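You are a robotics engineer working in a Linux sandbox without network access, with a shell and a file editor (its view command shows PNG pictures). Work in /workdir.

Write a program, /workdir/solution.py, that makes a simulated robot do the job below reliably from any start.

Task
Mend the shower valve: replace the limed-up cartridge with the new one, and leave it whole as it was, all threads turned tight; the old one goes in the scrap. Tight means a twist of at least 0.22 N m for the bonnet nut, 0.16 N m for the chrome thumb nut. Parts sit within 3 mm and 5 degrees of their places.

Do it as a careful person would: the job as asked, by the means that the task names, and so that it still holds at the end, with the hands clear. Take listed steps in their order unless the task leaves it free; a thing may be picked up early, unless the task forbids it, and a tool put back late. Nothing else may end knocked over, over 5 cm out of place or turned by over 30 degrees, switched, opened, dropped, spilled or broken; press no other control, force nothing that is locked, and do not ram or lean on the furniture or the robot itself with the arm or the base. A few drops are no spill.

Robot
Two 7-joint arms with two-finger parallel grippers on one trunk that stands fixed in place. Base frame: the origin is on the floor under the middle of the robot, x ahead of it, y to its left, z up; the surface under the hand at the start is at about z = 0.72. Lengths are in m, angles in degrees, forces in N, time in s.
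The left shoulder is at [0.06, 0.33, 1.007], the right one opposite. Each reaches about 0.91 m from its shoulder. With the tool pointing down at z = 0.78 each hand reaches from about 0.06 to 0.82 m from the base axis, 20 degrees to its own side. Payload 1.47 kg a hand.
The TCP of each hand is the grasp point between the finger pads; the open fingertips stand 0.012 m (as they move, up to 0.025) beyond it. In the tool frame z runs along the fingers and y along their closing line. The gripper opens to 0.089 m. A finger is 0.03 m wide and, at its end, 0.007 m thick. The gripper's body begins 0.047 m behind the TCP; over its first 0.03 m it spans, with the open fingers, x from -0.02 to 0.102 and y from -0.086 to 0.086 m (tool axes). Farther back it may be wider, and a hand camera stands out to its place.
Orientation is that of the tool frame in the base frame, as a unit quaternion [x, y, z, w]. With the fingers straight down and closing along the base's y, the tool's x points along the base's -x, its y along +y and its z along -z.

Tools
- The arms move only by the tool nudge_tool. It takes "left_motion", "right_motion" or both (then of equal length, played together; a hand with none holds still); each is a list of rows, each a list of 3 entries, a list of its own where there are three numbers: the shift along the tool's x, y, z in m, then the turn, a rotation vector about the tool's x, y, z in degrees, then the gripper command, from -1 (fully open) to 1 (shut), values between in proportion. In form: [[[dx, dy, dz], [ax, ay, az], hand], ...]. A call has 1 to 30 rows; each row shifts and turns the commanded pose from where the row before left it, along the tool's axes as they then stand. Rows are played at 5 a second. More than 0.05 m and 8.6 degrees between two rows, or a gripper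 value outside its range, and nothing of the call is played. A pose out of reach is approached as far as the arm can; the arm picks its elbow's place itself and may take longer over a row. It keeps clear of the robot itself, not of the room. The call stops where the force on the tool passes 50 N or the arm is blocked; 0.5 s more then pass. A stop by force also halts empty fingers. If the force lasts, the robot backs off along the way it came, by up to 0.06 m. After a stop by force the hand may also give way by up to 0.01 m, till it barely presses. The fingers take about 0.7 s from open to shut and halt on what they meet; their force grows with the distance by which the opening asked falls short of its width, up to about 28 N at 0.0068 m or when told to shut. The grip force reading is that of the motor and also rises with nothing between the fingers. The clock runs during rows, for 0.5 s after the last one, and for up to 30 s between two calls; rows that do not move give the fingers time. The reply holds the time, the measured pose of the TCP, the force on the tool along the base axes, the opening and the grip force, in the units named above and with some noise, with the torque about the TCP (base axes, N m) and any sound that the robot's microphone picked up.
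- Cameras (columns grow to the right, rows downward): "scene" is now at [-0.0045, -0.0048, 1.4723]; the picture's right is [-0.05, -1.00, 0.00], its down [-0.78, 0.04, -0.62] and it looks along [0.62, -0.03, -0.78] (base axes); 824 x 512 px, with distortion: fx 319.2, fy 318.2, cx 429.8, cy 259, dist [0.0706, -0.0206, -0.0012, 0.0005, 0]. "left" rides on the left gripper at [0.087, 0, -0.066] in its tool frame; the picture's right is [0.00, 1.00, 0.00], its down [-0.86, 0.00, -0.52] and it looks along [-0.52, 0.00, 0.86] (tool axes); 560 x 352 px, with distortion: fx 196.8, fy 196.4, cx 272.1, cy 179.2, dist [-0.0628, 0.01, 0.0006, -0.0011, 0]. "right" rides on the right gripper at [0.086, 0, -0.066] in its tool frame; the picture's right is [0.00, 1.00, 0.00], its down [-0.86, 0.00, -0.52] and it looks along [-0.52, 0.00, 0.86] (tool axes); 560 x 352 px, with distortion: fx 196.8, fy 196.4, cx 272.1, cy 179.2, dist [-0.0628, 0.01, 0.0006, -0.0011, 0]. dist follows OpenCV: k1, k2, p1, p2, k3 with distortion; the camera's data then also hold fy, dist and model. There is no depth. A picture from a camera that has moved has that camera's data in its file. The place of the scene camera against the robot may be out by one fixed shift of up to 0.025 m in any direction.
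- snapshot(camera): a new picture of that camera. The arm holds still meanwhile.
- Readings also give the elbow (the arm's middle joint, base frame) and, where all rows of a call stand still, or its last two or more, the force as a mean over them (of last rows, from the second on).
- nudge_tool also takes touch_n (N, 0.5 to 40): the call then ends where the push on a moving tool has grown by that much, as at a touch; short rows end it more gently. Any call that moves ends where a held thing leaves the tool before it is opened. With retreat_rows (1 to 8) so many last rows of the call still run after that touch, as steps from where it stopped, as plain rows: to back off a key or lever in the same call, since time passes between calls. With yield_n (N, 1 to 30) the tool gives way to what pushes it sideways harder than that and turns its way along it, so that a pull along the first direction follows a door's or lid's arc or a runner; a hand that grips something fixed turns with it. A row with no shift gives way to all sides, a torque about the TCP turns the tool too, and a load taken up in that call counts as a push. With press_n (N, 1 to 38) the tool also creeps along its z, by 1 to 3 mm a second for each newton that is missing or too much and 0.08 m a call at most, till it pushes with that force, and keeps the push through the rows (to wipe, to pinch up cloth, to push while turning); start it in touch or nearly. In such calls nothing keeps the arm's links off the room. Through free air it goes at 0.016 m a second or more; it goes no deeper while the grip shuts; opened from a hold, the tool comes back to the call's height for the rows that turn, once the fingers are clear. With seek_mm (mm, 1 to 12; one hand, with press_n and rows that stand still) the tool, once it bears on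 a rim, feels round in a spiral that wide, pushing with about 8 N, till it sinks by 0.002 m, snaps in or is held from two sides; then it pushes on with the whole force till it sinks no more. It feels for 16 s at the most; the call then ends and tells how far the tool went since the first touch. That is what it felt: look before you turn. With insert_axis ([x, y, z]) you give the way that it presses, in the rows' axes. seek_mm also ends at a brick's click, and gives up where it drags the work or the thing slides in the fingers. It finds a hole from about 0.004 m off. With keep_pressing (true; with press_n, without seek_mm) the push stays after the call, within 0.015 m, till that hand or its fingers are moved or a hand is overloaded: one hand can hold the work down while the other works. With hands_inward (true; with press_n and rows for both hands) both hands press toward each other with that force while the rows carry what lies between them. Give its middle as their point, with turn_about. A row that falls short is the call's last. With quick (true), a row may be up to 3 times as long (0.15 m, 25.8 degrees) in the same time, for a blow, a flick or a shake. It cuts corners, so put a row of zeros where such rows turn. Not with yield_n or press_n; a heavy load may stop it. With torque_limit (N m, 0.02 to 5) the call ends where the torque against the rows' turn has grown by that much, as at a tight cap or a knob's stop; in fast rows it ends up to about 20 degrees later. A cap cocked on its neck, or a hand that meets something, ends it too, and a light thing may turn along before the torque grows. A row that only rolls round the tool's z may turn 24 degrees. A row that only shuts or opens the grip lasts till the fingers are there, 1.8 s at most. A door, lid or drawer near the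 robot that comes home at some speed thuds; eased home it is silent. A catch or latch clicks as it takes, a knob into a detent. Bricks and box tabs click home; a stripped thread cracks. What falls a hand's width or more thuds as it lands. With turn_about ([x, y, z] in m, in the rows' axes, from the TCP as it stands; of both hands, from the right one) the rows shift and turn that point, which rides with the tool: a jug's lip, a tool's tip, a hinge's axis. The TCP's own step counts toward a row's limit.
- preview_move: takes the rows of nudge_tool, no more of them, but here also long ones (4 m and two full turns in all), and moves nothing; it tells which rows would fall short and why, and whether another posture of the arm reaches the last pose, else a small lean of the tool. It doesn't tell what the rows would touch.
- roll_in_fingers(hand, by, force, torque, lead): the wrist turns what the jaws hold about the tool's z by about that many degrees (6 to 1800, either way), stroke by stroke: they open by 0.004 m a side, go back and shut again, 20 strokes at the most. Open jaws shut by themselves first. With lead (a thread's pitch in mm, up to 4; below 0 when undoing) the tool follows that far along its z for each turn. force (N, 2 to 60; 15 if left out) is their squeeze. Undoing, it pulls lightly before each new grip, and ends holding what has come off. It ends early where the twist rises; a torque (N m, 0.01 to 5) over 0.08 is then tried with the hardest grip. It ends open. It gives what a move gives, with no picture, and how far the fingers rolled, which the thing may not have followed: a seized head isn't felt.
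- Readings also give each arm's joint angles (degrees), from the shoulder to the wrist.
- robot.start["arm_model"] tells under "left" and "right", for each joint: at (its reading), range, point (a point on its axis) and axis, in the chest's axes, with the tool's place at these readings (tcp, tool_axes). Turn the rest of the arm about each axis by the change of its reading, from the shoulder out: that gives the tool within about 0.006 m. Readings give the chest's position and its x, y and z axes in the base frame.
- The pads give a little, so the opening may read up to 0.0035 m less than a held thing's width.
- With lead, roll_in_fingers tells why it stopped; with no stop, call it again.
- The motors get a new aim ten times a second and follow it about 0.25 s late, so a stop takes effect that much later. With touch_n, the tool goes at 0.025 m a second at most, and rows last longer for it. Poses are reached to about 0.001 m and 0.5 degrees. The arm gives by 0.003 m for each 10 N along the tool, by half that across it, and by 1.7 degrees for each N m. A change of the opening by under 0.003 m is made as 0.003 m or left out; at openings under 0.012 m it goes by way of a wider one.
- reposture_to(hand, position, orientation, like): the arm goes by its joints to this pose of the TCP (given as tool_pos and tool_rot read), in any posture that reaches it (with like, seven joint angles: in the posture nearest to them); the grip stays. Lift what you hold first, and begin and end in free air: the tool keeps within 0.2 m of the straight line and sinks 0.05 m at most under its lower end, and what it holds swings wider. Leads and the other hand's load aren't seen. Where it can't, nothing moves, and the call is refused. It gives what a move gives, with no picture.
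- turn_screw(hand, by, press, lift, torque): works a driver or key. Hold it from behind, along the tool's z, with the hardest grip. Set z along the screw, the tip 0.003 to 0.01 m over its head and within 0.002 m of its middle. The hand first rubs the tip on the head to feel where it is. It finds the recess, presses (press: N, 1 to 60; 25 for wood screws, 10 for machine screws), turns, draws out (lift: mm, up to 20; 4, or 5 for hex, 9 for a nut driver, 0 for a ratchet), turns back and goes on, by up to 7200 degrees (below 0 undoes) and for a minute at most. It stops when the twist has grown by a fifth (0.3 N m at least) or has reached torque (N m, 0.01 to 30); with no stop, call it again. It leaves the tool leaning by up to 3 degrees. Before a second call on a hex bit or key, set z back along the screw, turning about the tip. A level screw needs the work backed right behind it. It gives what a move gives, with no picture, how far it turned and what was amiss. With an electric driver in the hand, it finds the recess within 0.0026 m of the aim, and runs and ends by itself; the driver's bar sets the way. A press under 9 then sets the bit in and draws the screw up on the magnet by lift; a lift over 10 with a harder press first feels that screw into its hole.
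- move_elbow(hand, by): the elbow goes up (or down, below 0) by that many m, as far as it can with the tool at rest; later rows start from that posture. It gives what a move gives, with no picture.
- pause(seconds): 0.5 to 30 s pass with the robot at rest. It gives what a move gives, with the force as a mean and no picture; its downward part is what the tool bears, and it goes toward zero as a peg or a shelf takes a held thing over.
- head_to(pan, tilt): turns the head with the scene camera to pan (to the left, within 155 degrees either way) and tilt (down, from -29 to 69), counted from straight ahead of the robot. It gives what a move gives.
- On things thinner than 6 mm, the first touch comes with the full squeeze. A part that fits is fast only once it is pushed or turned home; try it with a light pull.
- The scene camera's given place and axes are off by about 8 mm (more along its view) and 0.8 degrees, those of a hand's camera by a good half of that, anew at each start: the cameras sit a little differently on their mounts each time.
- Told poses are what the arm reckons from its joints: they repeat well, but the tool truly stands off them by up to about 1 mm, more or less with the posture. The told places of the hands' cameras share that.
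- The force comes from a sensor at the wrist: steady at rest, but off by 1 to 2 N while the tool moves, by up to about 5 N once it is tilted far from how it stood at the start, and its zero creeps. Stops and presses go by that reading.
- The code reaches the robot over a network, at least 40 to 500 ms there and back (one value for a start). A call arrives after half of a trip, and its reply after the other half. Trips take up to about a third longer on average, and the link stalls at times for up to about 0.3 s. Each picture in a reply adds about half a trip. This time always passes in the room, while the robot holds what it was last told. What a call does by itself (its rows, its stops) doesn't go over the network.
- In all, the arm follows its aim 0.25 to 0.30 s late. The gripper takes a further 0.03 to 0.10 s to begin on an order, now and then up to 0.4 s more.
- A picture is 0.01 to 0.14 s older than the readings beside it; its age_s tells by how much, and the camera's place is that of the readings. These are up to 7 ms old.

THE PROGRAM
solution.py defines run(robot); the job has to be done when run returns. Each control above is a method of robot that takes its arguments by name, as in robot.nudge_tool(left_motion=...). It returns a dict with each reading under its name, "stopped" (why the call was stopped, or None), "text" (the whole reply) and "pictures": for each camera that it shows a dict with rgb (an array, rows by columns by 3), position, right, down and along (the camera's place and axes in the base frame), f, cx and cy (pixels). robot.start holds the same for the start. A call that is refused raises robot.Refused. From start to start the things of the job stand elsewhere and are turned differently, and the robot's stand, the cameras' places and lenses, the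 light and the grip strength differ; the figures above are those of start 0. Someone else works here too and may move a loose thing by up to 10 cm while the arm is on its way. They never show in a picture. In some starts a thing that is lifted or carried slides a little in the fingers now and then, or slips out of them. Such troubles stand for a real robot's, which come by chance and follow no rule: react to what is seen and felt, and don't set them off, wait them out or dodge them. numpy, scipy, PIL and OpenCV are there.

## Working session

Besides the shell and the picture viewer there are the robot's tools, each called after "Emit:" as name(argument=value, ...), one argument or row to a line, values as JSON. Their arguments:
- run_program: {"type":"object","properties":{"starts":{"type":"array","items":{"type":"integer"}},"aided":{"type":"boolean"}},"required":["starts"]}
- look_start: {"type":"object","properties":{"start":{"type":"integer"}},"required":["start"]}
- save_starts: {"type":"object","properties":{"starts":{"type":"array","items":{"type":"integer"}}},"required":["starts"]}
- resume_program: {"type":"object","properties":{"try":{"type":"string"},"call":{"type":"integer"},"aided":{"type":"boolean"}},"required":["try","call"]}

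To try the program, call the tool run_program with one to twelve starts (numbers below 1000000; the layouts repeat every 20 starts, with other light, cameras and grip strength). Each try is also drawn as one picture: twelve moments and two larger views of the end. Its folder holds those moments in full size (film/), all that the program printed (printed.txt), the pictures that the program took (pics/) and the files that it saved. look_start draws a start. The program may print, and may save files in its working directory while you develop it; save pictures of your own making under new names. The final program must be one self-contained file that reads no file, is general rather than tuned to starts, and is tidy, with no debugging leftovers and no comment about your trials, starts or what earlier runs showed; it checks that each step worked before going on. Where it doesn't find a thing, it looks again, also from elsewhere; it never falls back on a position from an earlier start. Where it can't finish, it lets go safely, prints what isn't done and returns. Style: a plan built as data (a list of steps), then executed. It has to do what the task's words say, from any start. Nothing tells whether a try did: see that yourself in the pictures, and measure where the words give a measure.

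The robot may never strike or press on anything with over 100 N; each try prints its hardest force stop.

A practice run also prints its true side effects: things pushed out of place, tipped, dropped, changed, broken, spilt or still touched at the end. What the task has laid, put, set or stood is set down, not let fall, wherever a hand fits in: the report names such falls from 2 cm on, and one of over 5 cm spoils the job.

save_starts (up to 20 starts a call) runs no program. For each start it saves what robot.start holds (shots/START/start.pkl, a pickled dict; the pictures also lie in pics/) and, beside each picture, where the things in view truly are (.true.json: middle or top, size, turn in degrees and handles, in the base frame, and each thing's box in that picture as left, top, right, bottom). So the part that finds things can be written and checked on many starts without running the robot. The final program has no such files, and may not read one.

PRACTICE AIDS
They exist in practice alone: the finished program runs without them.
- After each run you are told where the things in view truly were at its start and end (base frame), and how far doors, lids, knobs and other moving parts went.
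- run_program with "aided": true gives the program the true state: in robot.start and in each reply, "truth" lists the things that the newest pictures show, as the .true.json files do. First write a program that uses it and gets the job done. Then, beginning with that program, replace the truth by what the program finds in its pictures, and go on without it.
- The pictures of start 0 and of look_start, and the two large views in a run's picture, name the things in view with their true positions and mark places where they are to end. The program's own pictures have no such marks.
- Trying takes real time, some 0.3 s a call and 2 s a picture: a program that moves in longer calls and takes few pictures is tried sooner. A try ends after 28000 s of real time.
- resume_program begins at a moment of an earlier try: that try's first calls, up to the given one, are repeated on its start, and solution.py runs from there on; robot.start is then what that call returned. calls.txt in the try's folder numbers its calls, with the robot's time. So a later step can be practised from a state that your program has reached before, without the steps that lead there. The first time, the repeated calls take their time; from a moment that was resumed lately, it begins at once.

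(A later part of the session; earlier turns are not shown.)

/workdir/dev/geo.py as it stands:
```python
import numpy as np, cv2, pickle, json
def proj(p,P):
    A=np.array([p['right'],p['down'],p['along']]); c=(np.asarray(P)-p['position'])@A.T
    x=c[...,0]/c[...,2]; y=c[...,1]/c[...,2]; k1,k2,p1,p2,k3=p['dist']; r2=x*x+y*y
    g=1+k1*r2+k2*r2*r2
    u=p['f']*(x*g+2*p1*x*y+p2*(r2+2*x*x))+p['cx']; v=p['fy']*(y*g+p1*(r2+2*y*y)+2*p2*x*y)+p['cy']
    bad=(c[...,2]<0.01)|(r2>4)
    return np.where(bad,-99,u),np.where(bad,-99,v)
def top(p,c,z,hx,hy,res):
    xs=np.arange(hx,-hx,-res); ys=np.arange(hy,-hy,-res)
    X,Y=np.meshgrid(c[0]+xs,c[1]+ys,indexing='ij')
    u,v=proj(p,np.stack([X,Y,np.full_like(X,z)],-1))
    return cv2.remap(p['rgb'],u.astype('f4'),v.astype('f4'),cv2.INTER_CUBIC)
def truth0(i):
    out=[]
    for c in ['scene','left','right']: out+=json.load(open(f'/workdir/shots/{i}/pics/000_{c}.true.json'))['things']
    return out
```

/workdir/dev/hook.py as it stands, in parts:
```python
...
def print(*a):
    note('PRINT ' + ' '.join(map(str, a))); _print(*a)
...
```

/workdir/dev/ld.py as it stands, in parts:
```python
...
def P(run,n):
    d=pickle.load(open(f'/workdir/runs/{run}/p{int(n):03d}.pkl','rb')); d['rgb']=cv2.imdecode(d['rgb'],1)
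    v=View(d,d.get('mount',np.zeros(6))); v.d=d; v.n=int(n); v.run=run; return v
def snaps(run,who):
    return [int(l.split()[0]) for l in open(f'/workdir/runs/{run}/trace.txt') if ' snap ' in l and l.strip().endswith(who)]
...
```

```bash
cd /workdir/dev; head -c 29000 src/5_job.py
```

```text
# ---------------------------------------------------------------- the work

class Bench:
    """The two arms, and what is known of where things are."""

    def __init__(self, robot):
        self.robot = robot
        self.arms = {name: Arm(robot, name) for name in ("left", "right")}
        self.working = None             # the arm that is over the table
        self.overview = None            # the head camera's picture of how it all began
        self.valve = None
        self.tray = None
        self.clutter = np.zeros((0, 4))     # the leaflet, and spots that turned out not to be free
        self.fitted = set(AS_FOUND)     # the parts on the valve
        self.loose = {}                 # the poses of the parts that stand about
        self.lost = None                # a part that has slipped from the fingers, and where
        self.blocked = []               # hand poses in which gripping it has failed

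    # ------------------------------------------------------------ getting about

    def seat(self, part):
        return (self.arms[part.hand].valve or self.valve) @ Pose(part.seat)

    def obstacles(self, but=None):
        rows = [self.clutter, posts(VALVE_BODY, self.valve)]
        rows += [posts(TRAY_BODY, self.tray)] if self.tray else []
        rows += [posts(part.body, self.seat(part)) for part in self.fitted if part is not but]
        rows += [posts(part.body, pose) for part, pose in self.loose.items() if part is not but]
        return np.vstack(rows)

    def awkwardness(self, arm, pose, gap=None, but=None):
        """Zero for a hand pose that is well within reach and clear of things, else more."""
        body = arm.body(pose, gap)
        room = room_between(body, self.obstacles(but))
        beyond = np.max(np.abs(body[:, 1] - self.valve.position[1]) + body[:, 3]) - TABLE_REACH[2] - 0.06
        return (max(0.02 - room, 0) * 100 + (max(abs(arm.overreach(pose)) - 0.01, 0) + max(beyond, 0)) * 200
                + max(abs(arm.off_middle(pose)) - WRIST_SWING, 0) / 10)

    def route(self, arm, goal):
        """The way to a pose over whatever stands in between; a load is kept as low as that allows."""
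        def levelled(pose):
            return [Pose(pose.position, pose.yaw)] if pose.tilt > 10 else []

        start, step = arm.aim, 0.025 if arm.load else 0.035
        turn = arm.turn_to(start, arm.wound(), goal)
        standing = np.vstack([self.obstacles(), [*self.valve.raised(0.015).position, np.inf]])
        lowest = -np.inf if arm.load else max(start.z, goal.z)
        routes = []
        for corner in (start.position / 2 + goal.position / 2, (start.position[0], goal.position[1], goal.z),
                       (goal.position[0], start.position[1], goal.z)):
            stops = [start, *levelled(start), Pose(corner, start.yaw + turn / 2), *levelled(goal), goal]
            across = [start] + [pose for a, b in zip(stops, stops[1:]) for pose in path(a, b, step)]
            for _ in range(2):
                needed = np.array([max(pose.z + rise_to_clear(arm.body(pose), standing, 0.02), lowest) for pose in across])
                heights = np.minimum(np.maximum.accumulate(needed), np.maximum.accumulate(needed[::-1])[::-1])
                heights = maximum_filter1d(np.maximum(heights, np.minimum(start.z, goal.z)), 3)
                across = [arm.within_reach(pose.at_height(z)) for pose, z in zip(across, heights)]
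            length = sum(apart(a.position, b.position) for a, b in zip(across, across[1:]))
            routes.append((length + heights.max() + heights.mean(), across))
        stops = [start] + min(routes, key=lambda route: route[0])[1] + [goal]
        return [start] + [pose for a, b in zip(stops, stops[1:])
                          for pose in path(a, b, 0.02 if apart(a.position, b.position) < 0.01 else 0.036)]

    def cross(self, arm, goal):
        """Goes to a pose by its route, or back again if it is stopped."""
        poses = self.route(arm, goal)
        arrived = arm.follow(poses[1:])
        self.check_hold(arm)
        if not arrived and difference(arm.pose, goal) > 0.025:
            reached = int(np.argmin([difference(arm.pose, pose) for pose in poses]))
            arm.follow(path(arm.aim, poses[reached], 0.02) + poses[:reached][::-1])
            raise Setback(f"the {arm.name} arm was stopped on its way")

    def travel(self, arm, goal):
        """The same, but an empty arm first brings its elbow up, lest its shoulder run into a stop."""
        if not arm.load and abs(arm.reading("joint angles")[2]) > 90:
            self.withdraw(arm)
        elif not arm.load and arm.elbow_out > 0.08:
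            arm.raise_elbow()
        self.cross(arm, goal)

    def withdraw(self, arm):
        """Takes a hand up and to its own side, out of the other's way and the head camera's."""
        pose = Pose([0.33, 0.42 * arm.side, 1.05], 120 * arm.side)
        if arm.posture is None:
            middle = arm.aim.turned(arm.turn_to(arm.aim, arm.wound(), pose) / 2)
            middle = middle.moved_to(middle.position / 2 + pose.position / 2)
            arm.follow(path(arm.aim, middle, 0.035) + path(middle, pose, 0.035))
        elif arm.reading("joint angles")[5] * arm.posture[5] < 0:      # the wrist has flipped over
            arm.move(arm.within_reach(arm.aim.at_height(pose.z + 0.05)))
            arm.move(arm.aim.moved_to(pose.position).raised(0.05))
        else:
            self.cross(arm, pose)
        arm.raise_elbow()
        arm.posture = arm.posture or list(arm.reading("joint angles"))
        note(f"posture off {np.round(np.subtract(arm.reading('joint angles'), arm.posture))}")
        if np.abs(np.subtract(arm.reading("joint angles"), arm.posture)).max() > 50:
            arm.reposture(pose)

    def use(self, hand):
        arm = self.arms[hand]
        if self.working not in (None, arm):
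            self.withdraw(self.working)
        self.working = arm
        return arm

    # ------------------------------------------------------------ looking

    def survey(self):
        """Finds the valve, the tray, the leaflet and the new cartridge with the head camera."""
        for arm in self.arms.values():
            self.withdraw(arm)
        for pan, tilt in ((0, 52), (0, 40), (0, 64), (25, 52), (-25, 52)):
            self.robot.head_to(pan=pan, tilt=tilt)
            view = View(self.robot.snapshot(camera="scene")["pictures"]["scene"])
            face = find_arcs(view, (0.5, 0.0), TABLE_HEIGHT + FACE_HEIGHT, 0.4, 0.003)
            if face:
                break
        else:
            raise Trouble("the valve was not found")
        self.overview, self.valve = view, face.at_height(TABLE_HEIGHT)
        self.clutter = find_leaflet(view, self.valve)
        tray = find_tray(view, self.valve.position, self.valve.z, 0.7)
        self.tray = tray and tray[0]
        cartridge = find_blue(view, self.valve, 0.7)
        if cartridge:
            self.loose[NEW_CARTRIDGE] = cartridge

    def correct_survey(self, valve):
        """Moves all that the head camera saw by as much as it had the valve wrong."""
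        shift = valve.position - self.valve.position
        self.valve = valve
        self.overview.position += shift
        self.clutter = self.clutter + [*shift, 0]
        self.tray = self.tray and self.tray.moved_to(self.tray.position + shift)
        self.loose = {part: pose.moved_to(pose.position + shift) for part, pose in self.loose.items()}

    def gauge(self, hand):
        """Measures the valve's pose, and the camera's mounting, as one arm reckons them."""
        arm = self.use(hand)
        views = []
        for yaw, offset, height in ((90, 0.04, 0.30), (60, 0.087, 0.23), (90, 0, 0.19), (180, 0.07, 0.19),
                                    (270, 0, 0.19)):
            yaw *= arm.side
            self.travel(arm, Pose(self.valve.position + offset * heading(yaw) + (0, 0, height), yaw))
            view = arm.look()
            face = find_arcs(view, self.valve.position, self.valve.z + FACE_HEIGHT, 0.03 if views else 0.1)
            if face and not views and not any(other.valve for other in self.arms.values()):
                self.correct_survey(face.at_height(self.valve.z))
            views.append((view, face))
        valve, _ = fit_valve(views, self.valve)

        arm.jaws(0.0)
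        above = HANDLE.seat[2] + HANDLE.height + fingertips(0.0)
        self.travel(arm, Pose(valve.point([0, 0, above + 0.02]), 180 * arm.side))
        if not arm.feel(valve.z + above - 0.02, force=2.5, step=0.001):
            raise Setback("the handle was not felt where the pictures show it")
        table = arm.pose.z - above
        arm.move(arm.aim.raised(0.02))
        arm.valve, arm.mount = fit_valve(views, self.valve, table)
        self.correct_survey(arm.valve)

    def viewpoint(self, arm, spot, radius, height, yaw):
        """A hand pose, with about that yaw, from which the camera looks down on a spot."""
        options = []
        for turn in (0, 30, -30, 60, -60, 90, -90, 135, -135, 180):
            for extra in (0.0, 0.03, 0.06, 0.1):
                offset = (CAMERA_OFFSET - 0.5 * radius) * heading(yaw + turn)
                pose = arm.within_reach(Pose(spot + offset + (0, 0, height + extra), yaw + turn))
                missed = apart(pose.position, spot + offset)
                options.append((self.awkwardness(arm, pose) + abs(turn) / 300 + 5 * extra + 30 * missed, pose))
        return min(options, key=lambda option: option[0])[1]

    def look_for(self, arm, part, guess, reach, extra=0.0, turn=0.0):
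        height = max(0.09, part.height + 0.04, 2.2 * part.radius) + extra
        guess = guess.at_height(arm.valve.z)
        yaw = self.best_grip(arm, part, guess).yaw + turn
        self.travel(arm, self.viewpoint(arm, guess.position, part.radius, height, yaw))
        return recognise(arm.look(), part, guess, reach, self.taken(part) + [(self.valve.position, 0.08)])[0]

    def taken(self, but):
        """The places and radii of the other loose parts."""
        return [(pose.position, 0.8 * part.body[0][2]) for part, pose in self.loose.items() if part is not but]

    def locate(self, arm, part):
        """Finds a part that stands on the table, at or near the place where it was last seen."""
        last = self.loose.get(part) or self.valve @ Pose([*part.aside, 0])
        for reach, extra, turn in ((0.14, 0.0, 0), (0.18, 0.05, 100), (0.18, 0.05, -100)):
            guess, pose = last, self.look_for(arm, part, last, reach, extra, turn)
            for _ in range(3):
                if pose is None:
                    break
                askew = abs(wrap(pose.yaw - guess.yaw)) if part is HANDLE else 0
                self.loose[part] = pose
                if apart(pose.position, guess.position) < 0.012 and askew < 10 and not extra:
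                    return pose
                guess, extra = pose, 0.0
                pose = self.look_for(arm, part, guess, 0.14)
        self.loose.pop(part, None)
        self.lost = part, last
        raise Setback(f"the {part.name} no longer stands where it stood")

    # ------------------------------------------------------------ holding

    def best_grip(self, arm, part, pose):
        """The hand pose for gripping a part that suits both its place and its seat."""
        def cost(grip):
            places = [pose] if part.thread else [pose, self.seat(part)]
            return sum(self.awkwardness(arm, place @ grip, part.width + 0.016, part) * weight
                       + abs(arm.off_middle(place @ grip) + 60 * arm.side) / 1000
                       for place, weight in zip(places, (1.0, 0.3)))

        return pose @ min((Pose([0, 0, part.hold], yaw) for yaw in part.grips), key=cost)

    def grip(self, arm, part, pose):
        hand = self.best_grip(arm, part, pose)
        arm.jaws(part.width + 0.016)
        above = part.height - part.hold + fingertips(arm.gap)
        self.travel(arm, hand.raised(above + 0.025))
        if arm.feel(hand.z + 0.001, force=4.0, step=0.004):
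            raise Setback(f"the fingers met something on their way down to the {part.name}")
        arm.settle(hand)
        arm.jaws(0.0)
        if abs(arm.gap - part.width) > 0.003:
            raise Setback(f"the fingers did not close on the {part.name}")
        self.note_hold(arm, part, pose)

    def note_hold(self, arm, part, pose):
        """Notes a part's pose in the jaws, which have centred it between them."""
        held = arm.pose.inverse() @ pose
        yaw = 90 * round(held.yaw / 90) if part.width < 0.02 else held.yaw
        arm.load, arm.held, arm.width = part, Pose([held.position[0], 0, held.position[2]], yaw), part.width
        self.loose.pop(part, None)

    def check_hold(self, arm):
        part = arm.load
        if part and arm.gap < arm.width - 0.004:
            self.lost, arm.load = (part, arm.pose @ arm.held), None
            self.fitted.discard(part)
            raise Setback(f"the {part.name} slipped out of the fingers")

    def check_slide(self, arm):
        """Sees with the hand's camera how far the held part has slid down or tipped in the fingers."""
        self.check_hold(arm)
        part, held = arm.load, find_in_hand(arm.look(), arm.load, arm.pose, arm.held)
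        if held is None:
            raise Setback(f"the {part.name} does not sit square in the fingers")
        note(f"held {held.position.round(4)} pitch {np.degrees(held.rotation[0, 2]):.1f}")
        arm.held = held

    def release(self, arm):
        """Opens the jaws and rises till the fingers are clear of the part."""
        part, arm.load = arm.load, None
        arm.jaws(arm.gap + 0.014)
        top = posts(part.body, arm.pose @ arm.held)[:, 2].max()
        arm.move(arm.aim.raised(top + 0.01 - arm.body(arm.pose)[:, 2].min()), 0.01)

    def lift_clear(self, arm, force):
        """Lifts the held part straight up, off the valve if it is on it; lets go if it is caught."""
        part, rise = arm.load, 0.015
        if apart((arm.pose @ arm.held).position, self.seat(part).position) < 0.02:
            rise = max(rise, self.valve.z + part.entry + 0.01 - arm.underside)
        caught = arm.feel(arm.aim.z + rise, force, step=0.005)
        self.check_hold(arm)
        if caught:
            self.release(arm)
            raise Setback(f"the {part.name} did not come free")
        self.fitted.discard(part)

    def set_down(self, arm, pose):
        """Stands the held part on a level surface."""
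        part, hand = arm.load, pose @ arm.held.inverse()
        self.travel(arm, hand.raised(0.045))
        lowest = pose.z + part.hold - 0.012
        touched = arm.feel(hand.z + 0.012, force=3.0, step=0.004) or arm.feel(lowest, force=2.0, step=0.001)
        self.check_hold(arm)
        if arm.underside > pose.z + 0.004:
            self.check_slide(arm)
        if arm.underside > pose.z + 0.004 or not touched:
            self.clutter = np.vstack([self.clutter, posts(part.body, pose)])
            raise Setback(f"the {part.name} did not come to stand where it should")
        self.loose[part] = Pose([*(arm.pose @ arm.held).position[:2], pose.z], (arm.pose @ arm.held).yaw)
        self.release(arm)

    def free_spot(self, arm, rotation):
        """A pose, clear of all else, in which the held part rests on the table with that rotation but for its yaw."""
        part, standing, options = arm.load, self.obstacles(), []
        laid = Pose(rotation=rotation) @ Pose([0, 0, -part.height / 2])
        laid = laid.raised(-part.bottom(laid))
        hand = laid @ arm.held.inverse()
        regrip = min(regrips(part, laid), key=lambda option: option[0], default=None) if laid.tilt > 30 else None
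        lean, nearest = np.sin(np.radians(hand.tilt)), -0.11 if laid.tilt < 10 else -0.05
        for x, y in product(np.arange(-0.1, 0.13, 0.02), np.arange(0.18, 0.56, 0.02) * arm.side):
            spot = arm.valve @ Pose([x, y, 0])
            room = room_between(posts(part.body, spot @ laid, -1), standing)
            cost = 100 * (max(0.035 - room, 0) + max(nearest - x + part.radius, 0)) + 3 * apart((x, y), part.aside)
            options.append((cost, spot))
        spots = sorted(options, key=lambda option: option[0])[:60 if regrip or lean > 0.3 else 20]
        options = []
        for (cost, spot), turn in product(spots, range(-180, 180, 30)):
            spot = spot.turned(turn)
            cost += self.awkwardness(arm, spot @ hand) + lean * abs(abs(arm.off_middle(spot @ hand)) - 70) / 60
            if regrip:
                cost += self.awkwardness(arm, spot @ regrip[1]) + abs(arm.off_middle(spot @ regrip[1])) / 150
            options.append((cost + abs(turn) / 1000, spot))
        return min(options, key=lambda option: option[0])[1] @ laid

    def put_aside(self, arm):
        """Stands the held part on a free spot of the table."""
        self.set_down(arm, self.free_spot(arm, np.eye(3)))

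    # ------------------------------------------------------------ threads and seats

    def unscrew(self, arm, part):
        thread, turned = part.thread, 0.0
        hand = self.seat(part).raised(part.hold)
        while turned < 3 * 360 * thread.length / (thread.pitch / 1000):
            rolled, why = arm.roll(by=-1800, force=30, lead=-thread.pitch)
            turned += max(rolled, 90)
            if "come off" in why and abs(arm.gap - part.width) < 0.003:
                arm.jaws(0.0)
                self.note_hold(arm, part, Pose(self.seat(part).raised(thread.length).position, arm.pose.yaw))
                return
            arm.jaws(part.width + 0.012)
            risen = min(turned / 360 * thread.pitch / 1000, thread.length)
            arm.settle(Pose(hand.raised(risen).position, arm.aim.yaw))
        raise Setback(f"the {part.name} did not come off its thread")

    def screw_down(self, arm, part):
        thread, turned = part.thread, 0.0
        hand = self.seat(part).raised(part.hold)
        arm.load = None
        self.fitted.add(part)
        if arm.held.z < -part.hold - 0.002:
            arm.jaws(part.width + 0.012)
            arm.settle(Pose(hand.raised(thread.length).position, arm.aim.yaw))
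        while True:
            rolled, why = arm.roll(by=1800, force=30, lead=thread.pitch, torque=thread.tight + 0.05)
            turned += max(rolled, 90)
            arm.jaws(part.width + 0.012)
            left = 0.0 if "twist" in why else max(thread.length - turned / 360 * thread.pitch / 1000, 0)
            arm.settle(Pose(hand.raised(left).position, arm.aim.yaw))
            if "twist" in why:
                return
            if turned > 2 * 360 * thread.length / (thread.pitch / 1000):
                raise Setback(f"the {part.name} did not catch on its thread")

    def tighten(self, arm, part):
        """Turns a nut on in small steps, in a full grip, till the wrist at rest bears enough twist."""
        hand, still = self.seat(part).raised(part.hold), (np.zeros(3), np.zeros(3))
        for margin in (0.07, 0.05, 0.03):
            arm.move(Pose(hand.position, arm.aim.yaw - np.clip(arm.wound(), -170, 170) / 2))
            arm.settle(Pose(hand.position, arm.aim.yaw))
            wanted, borne = arm.twist + part.thread.tight + margin, 0
            arm.jaws(0.0)
            for _ in range(25):
                arm.play([(np.zeros(3), np.array([0, 0, -2.0])), still])
                borne += arm.twist >= wanted
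                if borne == 3:
                    break
            arm.aim = arm.pose
            arm.jaws(part.width + 0.012)
            if borne == 3:
                return
        raise Setback(f"the {part.name} did not come tight")

    def insert(self, arm, part):
        """Lowers the held part onto its seat or its thread, feeling for the way if it catches."""
        seat = self.seat(part).raised(part.thread.length if part.thread else 0.0)
        if part.thread:
            seat = seat.turned(arm.aim.yaw - arm.wound() + arm.held.yaw - seat.yaw)
        entry, lowest = seat.at_height(self.valve.z + part.entry + 0.005), seat.z + part.hold - 0.004

        def seated():
            self.check_hold(arm)
            return arm.underside < seat.z + 0.002

        self.travel(arm, entry.raised(0.025) @ arm.held.inverse())
        for turn in (0, 3, -3):
            self.check_slide(arm)
            arm.settle(entry.turned(turn) @ arm.held.inverse(), 0.0005)
            arm.feel(lowest, force=4.0, step=0.0015)
            if not seated():
                self.check_slide(arm)
            if not seated():
                arm.rest(5, press_n=8, seek_mm=3)
            if not seated():
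                arm.feel(lowest, force=6.0, step=0.0015)
            if seated():
                return
            arm.feel(arm.aim.z + entry.z - arm.underside, force=15.0, step=0.003)
        raise Setback(f"the {part.name} would not go onto its seat")

    def standing_proud(self, arm, part):
        """Presses lightly on a fitted part's top; gives how far above its place that is."""
        gap = 0.55 * part.width if part.width > 0.02 else 0.0
        top = Pose(self.seat(part).raised(part.height + fingertips(gap)).position, arm.aim.yaw)
        arm.move(arm.aim.at_height(top.z + 0.018), 0.01)
        arm.jaws(gap)
        arm.move(top.raised(0.018))
        arm.feel(top.z - 0.006, force=4.0, step=0.0015)
        proud = arm.pose.z - top.z
        arm.move(top.raised(0.02), 0.01)
        return proud

    # ------------------------------------------------------------ the steps

    def lift_off(self, arm, part):
        self.grip(arm, part, self.seat(part))
        if part.thread:
            arm.load = None
            self.unscrew(arm, part)
        self.lift_clear(arm, 12.0 if part.thread else 35.0)

    def take_off(self, part):
        """Takes a part off the valve and stands it on the table."""
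        arm = self.use(part.hand)
        if part in self.fitted:
            self.lift_off(arm, part)
        if arm.load:
            self.put_aside(arm)

    def scrap(self, part):
        """Takes a part off the valve and stands it in the tray."""
        arm = self.use(part.hand)
        if part in self.fitted:
            self.lift_off(arm, part)
        if not arm.load:
            self.grip(arm, part, self.locate(arm, part))
        for _ in range(4):
            guess = self.tray or self.valve @ Pose([0.1, 0.35, 0])
            self.travel(arm, self.viewpoint(arm, guess.position, 0.08, 0.24, 240))
            found = find_tray(arm.look(), guess.position, arm.valve.z, 0.3)
            if found:
                self.tray, whole = found
                if whole:
                    break
        else:
            raise Setback("the scrap tray was not found")
        poses = [Pose(self.tray.position + (0, 0, TRAY_FLOOR), yaw) for yaw in range(0, 360, 30)]
        self.set_down(arm, min(poses, key=lambda pose: self.awkwardness(arm, pose.raised(0.06) @ arm.held.inverse())
                               + abs(wrap(pose.yaw - arm.held.yaw - arm.aim.yaw)) / 1000))

    def fit(self, part):
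        """Puts a part from the table onto the valve; a nut is turned tight."""
        arm = self.use(part.hand)
        if arm.load:
            self.put_aside(arm)
        if part in self.fitted:
            self.take_off(part)
        self.grip(arm, part, self.locate(arm, part))
        self.insert(arm, part)
        if part.thread:
            self.screw_down(arm, part)
            self.tighten(arm, part)
        else:
            self.fitted.add(part)
            self.release(arm)
        proud = self.standing_proud(arm, part)
        note(f"proud {proud * 1000:.1f}")
        if abs(proud) > 0.002:
            raise Setback(f"the {part.name} is {proud * 1000:.0f} mm off its height")
        if part is HANDLE:
            seat = self.seat(part)
            self.travel(arm, self.viewpoint(arm, seat.position, part.radius, 0.11, arm.aim.yaw))
            pose = recognise(arm.look(), part, seat, 0.01)[0]
            note(f"handle yaw {pose and pose.yaw - seat.yaw}")
            if pose is None or abs(wrap(pose.yaw - seat.yaw)) > 3.5:
                raise Setback("the handle does not point as it did")

    def clear_hands(self):
        if self.working:
            self.withdraw(self.working)
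            self.working = None

    # ------------------------------------------------------------ when things go wrong

    def floors(self, part):
        """A function that lists the heights on which a fallen part may rest near a place."""
        standing, seat = self.obstacles(), self.seat(part)
        standing = standing[(standing[:, 3] > 0.015) & (standing[:, 2] < self.valve.z + 0.14)]

        def near(place):
            heights = [self.valve.z, *standing[np.hypot(*(standing[:, :2] - place).T) < standing[:, 3] + 0.02, 2]]
            if apart(place, seat.position) < 0.015 + 0.45 * part.span:
                heights += list(np.append(np.arange(seat.z, self.valve.z + part.entry, 0.008), self.valve.z + part.entry))
            heights = np.sort(heights)
            return heights[np.diff(heights, prepend=0) > 0.0035]

        return near

    def vacant(self, lie):
        """Whether no other part is known to be where a fallen one seems to lie."""
        others = [(other, self.seat(other)) for other in self.fitted - {OLD_CARTRIDGE, NEW_CARTRIDGE}]
        return all(np.linalg.norm(lie[:3] - pose.point(other.middle)) > 0.8 * other.body[0][2]
                   for other, pose in others + list(self.loose.items()))

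    def sightings(self, arm, part, spot, reach, height):
        """Looks at a spot from three sides; gives the pictures and the lies in which they may show a part."""
        views, middle = [], -arm.off_middle(Pose(spot))
        for turn in (-105, 0, 105):
            self.travel(arm, self.viewpoint(arm, spot, 0.75 * (height + 0.066), height, middle + turn))
            views.append(arm.look())
        return views, list(filter(self.vacant, scan(views, part, spot, reach, self.floors(part))))

    def examine(self, arm, part, spot):
        """The pose of a fallen part that lies at a spot, as seen from close by, or None."""
        best, clearest = None, 0.4
        for _ in range(2):
            views, lies = self.sightings(arm, part, spot, part.span + 0.012, max(0.09, 1.6 * part.span))
            lie, clear, _ = likeliest_lie(views, part, lies, self.floors(part)) if lies else (None, 0, 0)
            note(f"close {lie is not None and lie.round(4).tolist()} {clear:.2f}")
            if clear < 0.25 or not self.vacant(lie):
                break
            if clear > clearest:
                best, clearest = lying(part, lie), clear - 0.1
            spot, aimed_at = np.array([*lie[:2], max(part.bottom(lying(part, lie)), self.valve.z)]), spot
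            if np.linalg.norm(spot - aimed_at) < 0.02:
                break
        return best

    def leads(self, arm, part, last):
        """Spots where a lost part may lie: where it was, what is new to the head camera, what the hand's sees."""
        arm.jaws(FULL_OPENING)
        if apart(last.position, self.seat(part).position) < 0.015:
            yield self.seat(part).position
        elif part.bottom(last) < self.valve.z + 0.02:
            yield np.array([*last.point(part.middle)[:2], self.valve.z])
        self.clear_hands()
        view = View(self.robot.snapshot(camera="scene")["pictures"]["scene"])
        view.position = self.overview.position
        known = [self.clutter + (0.03, 0, 0, 0)] + [posts(other.body, self.seat(other)) for other in AS_FOUND]
        known += [posts(other.body, pose) for other, pose in self.loose.items()]
        places = find_changes(self.overview, view, self.valve, np.vstack(known))
        self.use(arm.name)
        yield from [place - (0, 0, 0.01) for place in places
                    if abs(arm.overreach(Pose(place))) < 0.07 and arm.side * place[1] > -0.25][:4]
        for spot in (last.at_height(self.valve.z).position, self.valve.position):
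            views, lies = self.sightings(arm, part, spot, 0.15, 0.23)
            fits = sorted((fit_lie(views, part, lie) for lie in distinct(lies, part, 10)), key=lambda fit: -fit[1])
            note(f"wide {[(f[0].round(3).tolist(), round(float(f[1]), 2)) for f in fits[:4]]}")
            for lie, clear, _ in fits[:3]:
                if clear > 0.25 and self.vacant(lie):
                    yield np.array([*lie[:2], part.bottom(lying(part, lie))])

    def search(self, arm, part, last):
        """Finds a part however it lies."""
        for spot in self.leads(arm, part, last):
            pose = self.examine(arm, part, spot)
            if pose:
                return pose
        raise Setback(f"the {part.name} was not found")

    def lay_down(self, arm, pitch):
        """Sets the held part on a free spot, with the hand at a pitch; how it comes to rest is yet to be seen."""
        for _ in range(3):
            there = self.free_spot(arm, turn_y(pitch) @ arm.held.rotation) @ arm.held.inverse()
            s
```

```bash
cd /workdir/dev; tail -c +28900 src/5_job.py; cat hook.py; cat sumr.sh sec.sh tr.sh
```

```text
    there = self.free_spot(arm, turn_y(pitch) @ arm.held.rotation) @ arm.held.inverse()
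            self.travel(arm, there.raised(0.035))
            if not arm.feel(there.z + 0.012, force=3.0, step=0.004):
                arm.feel(there.z - 0.005, force=2.0, step=0.001)
            self.check_hold(arm)
            if arm.pose.z < there.z + 0.012:
                break
            self.clutter = np.vstack([self.clutter, posts(arm.load.body, arm.pose @ arm.held)])
        self.lost = arm.load, arm.pose @ arm.held
        self.release(arm)

    def turn_up(self, arm, part, pose):
        """Takes a fallen part and sets it on a free spot, upright or else on its side."""
        def cost(option):
            merit, hand, width, _ = option
            awkwardness = self.awkwardness(arm, hand, width + 0.012)
            tried = sum(difference(hand, other) < 0.025 for other in self.blocked)
            return merit + awkwardness + 3 * max(awkwardness - 1.8, 0) + 2 * tried

        options = list(regrips(part, pose))
        if not options:
            raise Setback(f"the {part.name} lies so that it cannot be gripped")
        _, hand, width, pitch = min(options, key=cost)
        note(f"regrip {_:.2f} awk {self.awkwardness(arm, hand, width + 0.012):.2f} tilt {hand.tilt:.0f} width {width} end {pitch}")
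        self.blocked.append(hand)
        arm.jaws(width + 0.012)
        self.travel(arm, hand.raised(0.04))
        arm.settle(hand.raised(0.04))
        if arm.feel(hand.z, force=3.0, step=0.002) and arm.pose.z > hand.z + 0.003:
            raise Setback(f"the fingers met something on their way down to the {part.name}")
        arm.jaws(0.0)
        if abs(arm.gap - width) > 0.005:
            raise Setback(f"the fingers did not close on the {part.name}")
        arm.load, arm.held, arm.width = part, arm.pose.inverse() @ pose, arm.gap
        self.lift_clear(arm, 12.0)
        self.blocked = []
        self.lay_down(arm, pitch)

    def stands_ready(self, arm, part, pose):
        """Whether a part stands upright on the bare table, where it is easy to grip."""
        in_tray = self.tray and apart(pose.position, self.tray.position) < 0.09
        if pose.tilt > 4 or pose.z > self.valve.z + 0.003 or in_tray:
            return False
        return self.awkwardness(arm, self.best_grip(arm, part, pose), part.width + 0.016) < 1

    def recover(self):
        """Finds the lost part and brings it upright onto the table, unless it has fallen onto its seat."""
        part = self.lost[0]
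        arm, seat = self.use(part.hand), self.seat(part)
        if arm.load:
            self.lay_down(arm, 0.0)
        for _ in range(2 * ATTEMPTS):
            pose = self.search(arm, *self.lost)
            if pose.tilt < 4 and apart(pose.position, seat.position) < 0.004 and pose.z < seat.z + 0.008:
                self.fitted.add(part)
            elif self.stands_ready(arm, part, pose):
                self.loose[part] = pose
            else:
                self.lost = part, pose
                self.turn_up(arm, part, pose)
                continue
            self.lost = None
            return
        raise Trouble(f"the {part.name} could not be stood upright")

    def back_off(self):
        """After a setback: an empty hand opens if it is shut on something, and the hand rises."""
        arm = self.working
        if arm is None:
            return
        arm.aim = arm.pose
        if not arm.load and arm.opening == 0:
            arm.jaws(arm.gap + 0.014)
        joint = arm.side * arm.reading("joint angles")[6]
        unwind = -15 * np.sign(joint) if abs(joint) > 170 else 0
        arm.move(arm.aim.raised(0.04).turned(unwind), 0.005, touch_n=20.0)

    def give_up(self):
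        """Sets what is held on the table and takes the hands clear."""
        arm = self.working
        for _ in range(2):
            try:
                if arm and arm.load:
                    self.lay_down(arm, 0.0)
                self.clear_hands()
                return
            except (Setback, self.robot.Refused):
                self.back_off()



# ================================================================ development only
import pickle, time, traceback, sys as _sys
_log = open('trace.txt', 'w')
def note(text):
    _log.write('      * %s\n' % text); _log.flush()

class Spy:
    def __init__(s, robot):
        s.r = robot; s.start = robot.start; s.Refused = robot.Refused; s.n = 0; s.last = robot.start; s.seen = {}; s.rel = None
    def __getattr__(s, name):
        def call(**k):
            s.n += 1
            who = [f.name for f in traceback.extract_stack()[:-1] if f.name not in ('play', 'follow', '<module>', 'run', '_run', 'carry_out', 'carry', 'rest', 'move', 'look', 'cross')][-3:]
            drop = globals().get('DROPS', {}).get(getattr(s, 'step', None))
            if drop and name == 'nudge_tool' and s.bench.working and s.bench.working.load and drop[0] in who and who[-1] == (drop[3] if len(drop) > 3 else 'travel'):
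                arm = s.bench.working; key = arm.name + '_motion'; rows = k[key]; del DROPS[s.step]
                rng = np.random.default_rng(int(abs(s.start['left_tool_pos'][0] * 1e4 + s.start['right_tool_pos'][1] * 1e5)) + s.n)
                at = min(int(rng.uniform(*drop[1:3]) * len(rows)), len(rows) - 1)
                wide = 1 - 2 * (arm.load.width + 0.006) / FULL_OPENING
                at = min(at, 26); rows = rows[:at] + [[a, b, wide] for a, b, _ in rows[at:at + 3]]
                s.r.nudge_tool(**{key: rows + [[[0, 0, 0], [0, 0, 0], wide]]}); note('DROP %s at row %d of %d' % (arm.load.name, at, len(k[key])))
                r = s.r.nudge_tool(**{key: [[[0, 0, 0], [0, 0, 0], 1]]}); r['stopped'] = 'the held thing left the tool'
                fake = r
            else: fake = None
            try: r = fake or getattr(s.r, name)(**k)
            except s.r.Refused as e:
                note('REFUSED %s %s' % (name, e)); raise
            if name == 'snapshot':
                d = dict(r['pictures'][k['camera']]); b = s.bench; arm = b.arms.get(k['camera'])
                d['rgb'] = cv2.imencode('.png', d['rgb'])[1]
                d.update(truth=r.get('truth'), who=who, step=s.step, readings={a: v for a, v in s.last.items() if a != 'pictures'})
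                if arm: d.update(mount=arm.mount, table=arm.valve and arm.valve.z, held=arm.load and (arm.load.name, arm.held.position, arm.held.rotation))
                pickle.dump(d, open('p%03d.pkl' % s.n, 'wb'))
                _log.write('%d snap %s %s\n' % (s.n, k['camera'], '>'.join(who)))
            else:
                s.last = r
                h = k.get('hand') or ('left' if 'left_motion' in k else 'right')
                R = Rot.from_quat(r[h + '_tool_rot']).as_matrix() @ TOOL_AXES
                e = Rot.from_matrix(R).as_euler('xyz', degrees=True)
                extra = [x for x in r['text'].split('\n') if not x.startswith(('left_', 'right_', 'chest', 'head pan', 'time_s')) and 'joints allow' not in x and x.strip()]
                extra = ' | '.join(extra).replace("; the commanded pose now lies on the row's line, as far along as the tool got", '').replace('the force on the tool changed by as much as was asked', 'touch')
                _log.write('%d t%.0f %s %s p %.4f %.4f %.4f e %.1f %.1f %.1f F %.1f %.1f %.1f Tz %.2f g %.4f %.0f j7 %.0f %s\n' % (
                    s.n, r['time_s'], h[0], '>'.join(who), *r[h + '_tool_pos'], *e, *r[h + '_wrist_force'], r[h + '_wrist_torque'][2], r[h + '_finger_gap'], r[h + '_gripper_force'], r[h + '_joint angles'][6], extra[:300]))
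            for t in r.get('truth') or []:
                c = np.array(t.get('centre', t.get('top'))); key = t['name']
                old = s.seen.setdefault(key, [])
                if not any(np.abs(c - o[0]).max() < 0.0015 and abs(wrap(t['yaw'] - o[1])) < 3 and abs((t.get('tilt') or 0) - o[2]) < 2 for o in old):
                    old.append((c, t['yaw'], t.get('tilt') or 0)); del old[:-(3 if 'thumb' in key else 1)]
                    if s.n > 1: _log.write('        T %s %.3f %.3f %.3f y%.0f t%s\n' % (key, *c, t['yaw'], t.get('tilt')))
            _log.flush()
            return r
        return call

_run, _carry_out, _init, _locate = run, carry_out, Bench.__init__, Bench.locate
def carry_out(bench, words, *a):
    bench.robot.step = words; _log.write('== %s\n' % words)
    if words == globals().get('STOP_AT'): raise SystemExit
    return _carry_out(bench, words, *a)
def _i(self, robot):
    _init(self, robot); robot.bench = self
Bench.__init__ = _i
def _l(self, arm, part):
    p = _locate(self, arm, part); note('located %s %.4f %.4f yaw %.1f' % (part.name, *p.position[:2], p.yaw)); return p
Bench.locate = _l
_print = print
def print(*a):
    note('PRINT ' + ' '.join(map(str, a))); _print(*a)
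def run(robot):
    spy = Spy(robot); t = time.process_time()
    try: _run(spy)
    except SystemExit: pass
    except Exception: print(traceback.format_exc())
    for a in spy.bench.arms.values():
        if a.valve: note('valve %s %s %.2f mount %s' % (a.name, a.valve.position.round(4), a.valve.yaw, a.mount.round(4)))
    note('cpu %.0f' % (time.process_time() - t))
#!/bin/bash
# sumr.sh prefix : drops, regrips and setbacks
for d in /workdir/runs/$1*; do echo "## $(basename $d) $(grep -c '^[0-9]' $d/trace.txt) calls, elbow $(grep -c raise_elbow $d/trace.txt) repost $(grep -c '>reposture' $d/trace.txt)"
awk '/^[0-9]+ /{n=$1} /^==/{if(l)print l; l=""; st=substr($0,4)} /DROP/{l=l sprintf("%s@%d[%s] ", "", n, st); d=1} /T /&&d==1&&0{} /\* close/{l=l "c"} /\* wide/{l=l "W"} /\* regrip/{l=l sprintf("R(%s,%s>%s)",$9,$7,$11)} /PRINT/&&!/mended/{m=$0; sub(/.*: the /,"",m); if(m~/slipped/)m="slip"; l=l " <" m "> "} END{if(l)print l}' $d/trace.txt | cut -c1-420; done
#!/bin/bash
awk -v s="== $2" '$0==s{p=1;next} /^==/{p=0} p' /workdir/runs/$1/trace.txt | grep -v ' snap \|posture' | sed -E 's/_run_module_as_main>|_run_code>//g; s/ \(left hand\)| \(right hand\)//; s/ j7 -?[0-9]+//' | cut -c1-${3:-190}
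#!/bin/bash
# tr.sh run from to : compact trace
awk -v a=$2 -v b=$3 '/^[0-9]+ /{n=$1} n>=a&&n<=b' /workdir/runs/$1/trace.txt | grep -v ' snap ' | sed -E 's/_run_module_as_main>|_run_code>//g; s/ Tz [-0-9.]+//; s/ \(left hand\)| \(right hand\)//' | cut -c1-${4:-210}
```

```bash
cd /workdir; ls; ls runs 2>/dev/null | tail -5; cat dev/ld.py; df -h /workdir | tail -1
```

```text
dev
pics
runs
shots
solution.py
start0
030_start24
030_start3
030_start33
030_start36
030_start47
import glob,pickle,time,sys,os,json
for _f in sorted(glob.glob('/workdir/dev/src/[0-9]*.py')): exec(compile(open(_f).read(),_f,'exec'))
from geo import truth0
NOTES=[]
def note(t): NOTES.append(t)
def L(run,n,m=np.zeros(6)): return View(pickle.load(open(f'/workdir/runs/{run}/{n}.pkl','rb')),m)
def crop(v,o,c=None,half=45,S=5):
    px=v.project(o[:,:3]); c=px.mean(0) if c is None else c
    M=np.array([[S,0,(half-c[0])*S],[0,S,(half-c[1])*S]],float)
    im=cv2.warpAffine(np.ascontiguousarray(v.picture['rgb']),M,(int(2*half*S),int(2*half*S)),flags=cv2.INTER_CUBIC)
    for q in (px-c+half)*S: cv2.circle(im,(int(round(q[0])),int(round(q[1]))),1,(0,255,0),-1)
    return im
def save(T,cols,name='a'):
    while len(T)%cols: T.append(T[0]*0)
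    cv2.imwrite(f'/workdir/pics/{name}.png',np.vstack([np.hstack(T[k:k+cols]) for k in range(0,len(T),cols)])[:,:,::-1])
ST=[1,2,3,4,5,6,7,8,9,10,13,14]
def P(run,n):
    d=pickle.load(open(f'/workdir/runs/{run}/p{int(n):03d}.pkl','rb')); d['rgb']=cv2.imdecode(d['rgb'],1)
    v=View(d,d.get('mount',np.zeros(6))); v.d=d; v.n=int(n); v.run=run; return v
def snaps(run,who):
    return [int(l.split()[0]) for l in open(f'/workdir/runs/{run}/trace.txt') if ' snap ' in l and l.strip().endswith(who)]
PARTS={p.name:p for p in AS_FOUND+(NEW_CARTRIDGE,)}
TN={'handle':'shower handle','left thumb nut':'chrome thumb nut','right thumb nut':'chrome thumb nut','old cartridge':'limed-up cartridge'}
def hand_of(v,h):
    r=v.d['readings']; return Pose(r[h+'_tool_pos'],rotation=Rot.from_quat(r[h+'_tool_rot']).as_matrix()@TOOL_AXES)
def truth_of(v,part,near):
    T=[t for t in v.d['truth'] or [] if t['name']==TN.get(part.name,part.name)]
    if not T: return None
    t=min(T,key=lambda t:np.linalg.norm(np.array(t['centre'])-near)); yaw=t['yaw']+90
    off=0.02 if part is HANDLE else 0.002 if 'cartridge' in part.name else 0
    p=Pose(np.array(t['centre'])+off*heading(yaw)-(0,0,part.height/2),yaw); p.tilt=t.get('tilt'); return p
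def part_of(v): return [p for n,p in PARTS.items() if n in v.d['step']][0]
/dev/vda        252G  3.6G   78G   5% /
```

```bash
cd /workdir/dev; cat t_ih4.py | head -40; ls /workdir/runs | sed 's/_start.*//' | sort | uniq -c | tr '\n' ' '; python3 - <<'E'
exec(open('ld.py').read())
v=P('030_start36',snaps('030_start36','check_slide')[-1]); print(v.d['truth'], v.d['held'], v.d['step'])
E
```

```text
from ld import *
T=[]
for s in (21,22,23,24,26,28,30):
    run=f'015_start{s}'
    for n in snaps(run,'seen_in_hand')[:2]:
        v=P(run,n); part=part_of(v)
        h=hand_of(v,part.hand); held=Pose(v.d['held'][1],rotation=v.d['held'][2]); t=truth_of(v,part,h.position)
        dz=(h.inverse()@t).z-held.z
        v.picture['rgb']=(255*(v.picture['rgb']/255.)**0.6).astype(np.uint8)
        o=np.vstack([square(0.010,0.098)[::3],circle(0.0075,0.060)])
        im=crop(v,placed(o,h@held.raised(dz)),c=v.project(h.point([0,0,-0.012])),half=50,S=4.2)
        T.append(im[:,110:310])
save(T,7)
      1 002       1 003       1 004       1 005       1 006       1 007       1 008       1 009       1 010       1 011       1 012      12 013       1 014      12 015       1 016       1 017       8 018      12 019       1 020       6 021       1 022       4 023       4 024       4 025       2 026       3 027       3 028       4 029      12 030 [{'name': 'new cartridge', 'centre': [0.473, 0.0, 0.806], 'size': [0.035, 0.039, 0.1], 'yaw': -90.0, 'tilt': 0, 'foot_top_z': [0.756, 0.856]}, {'name': 'face plate', 'centre': [0.476, 0.0, 0.814], 'size': [0.163, 0.164, 0.02], 'yaw': -90.0, 'tilt': 0, 'foot_top_z': [0.804, 0.824]}, {'name': 'stop ring', 'centre': [0.476, 0.0, 0.83], 'size': [0.032, 0.032, 0.011], 'yaw': -90.0, 'tilt': 0, 'foot_top_z': [0.824, 0.835]}, {'name': 'shower handle', 'centre':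 [0.454, 0.0, 0.901], 'size': [0.044, 0.084, 0.03], 'yaw': -87.0, 'tilt': 1, 'foot_top_z': [0.885, 0.916]}, {'name': 'chrome thumb nut', 'centre': [0.475, 0.06, 0.814], 'size': [0.024, 0.024, 0.014], 'yaw': -26.0, 'tilt': 0, 'foot_top_z': [0.807, 0.821]}, {'name': 'chrome thumb nut', 'centre': [0.475, -0.06, 0.814], 'size': [0.024, 0.024, 0.014], 'yaw': -75.0, 'tilt': 0, 'foot_top_z': [0.807, 0.821]}, {'name': 'limed-up cartridge', 'centre': [0.636, 0.356, 0.774], 'size': [0.035, 0.039, 0.1], 'yaw': 60.0, 'tilt': 0, 'foot_top_z': [0.724, 0.824]}, {'name': 'scrap', 'top': [0.635, 0.36, 0.724], 'size': [0.14, 0.1], 'yaw': -90.0}, {'name': 'shower valve leaflet', 'centre': [0.87, 0.012, 0.853], 'size': [0.42, 0.193, 0.265], 'yaw': -92.0, 'tilt': 0, 'foot_top_z': [0.72, 0.985]}, {'name': 'scrap tray', 'centre': [0.635, 0.36, 0.735], 'size': [0.15, 0.11, 0.03], 'yaw': -90.0, 'tilt': 0, 'foot_top_z': [0.72, 0.75]}] ('handle', array([ 0.00023663,  0.        , -0.02600559]), array([[-0.86365951,  0.50407564,  0.        ],
       [-0.50407564, -0.86365951, -0.        ],
       [-0.        ,  0.        ,  1.        ]])) fit the handle
```

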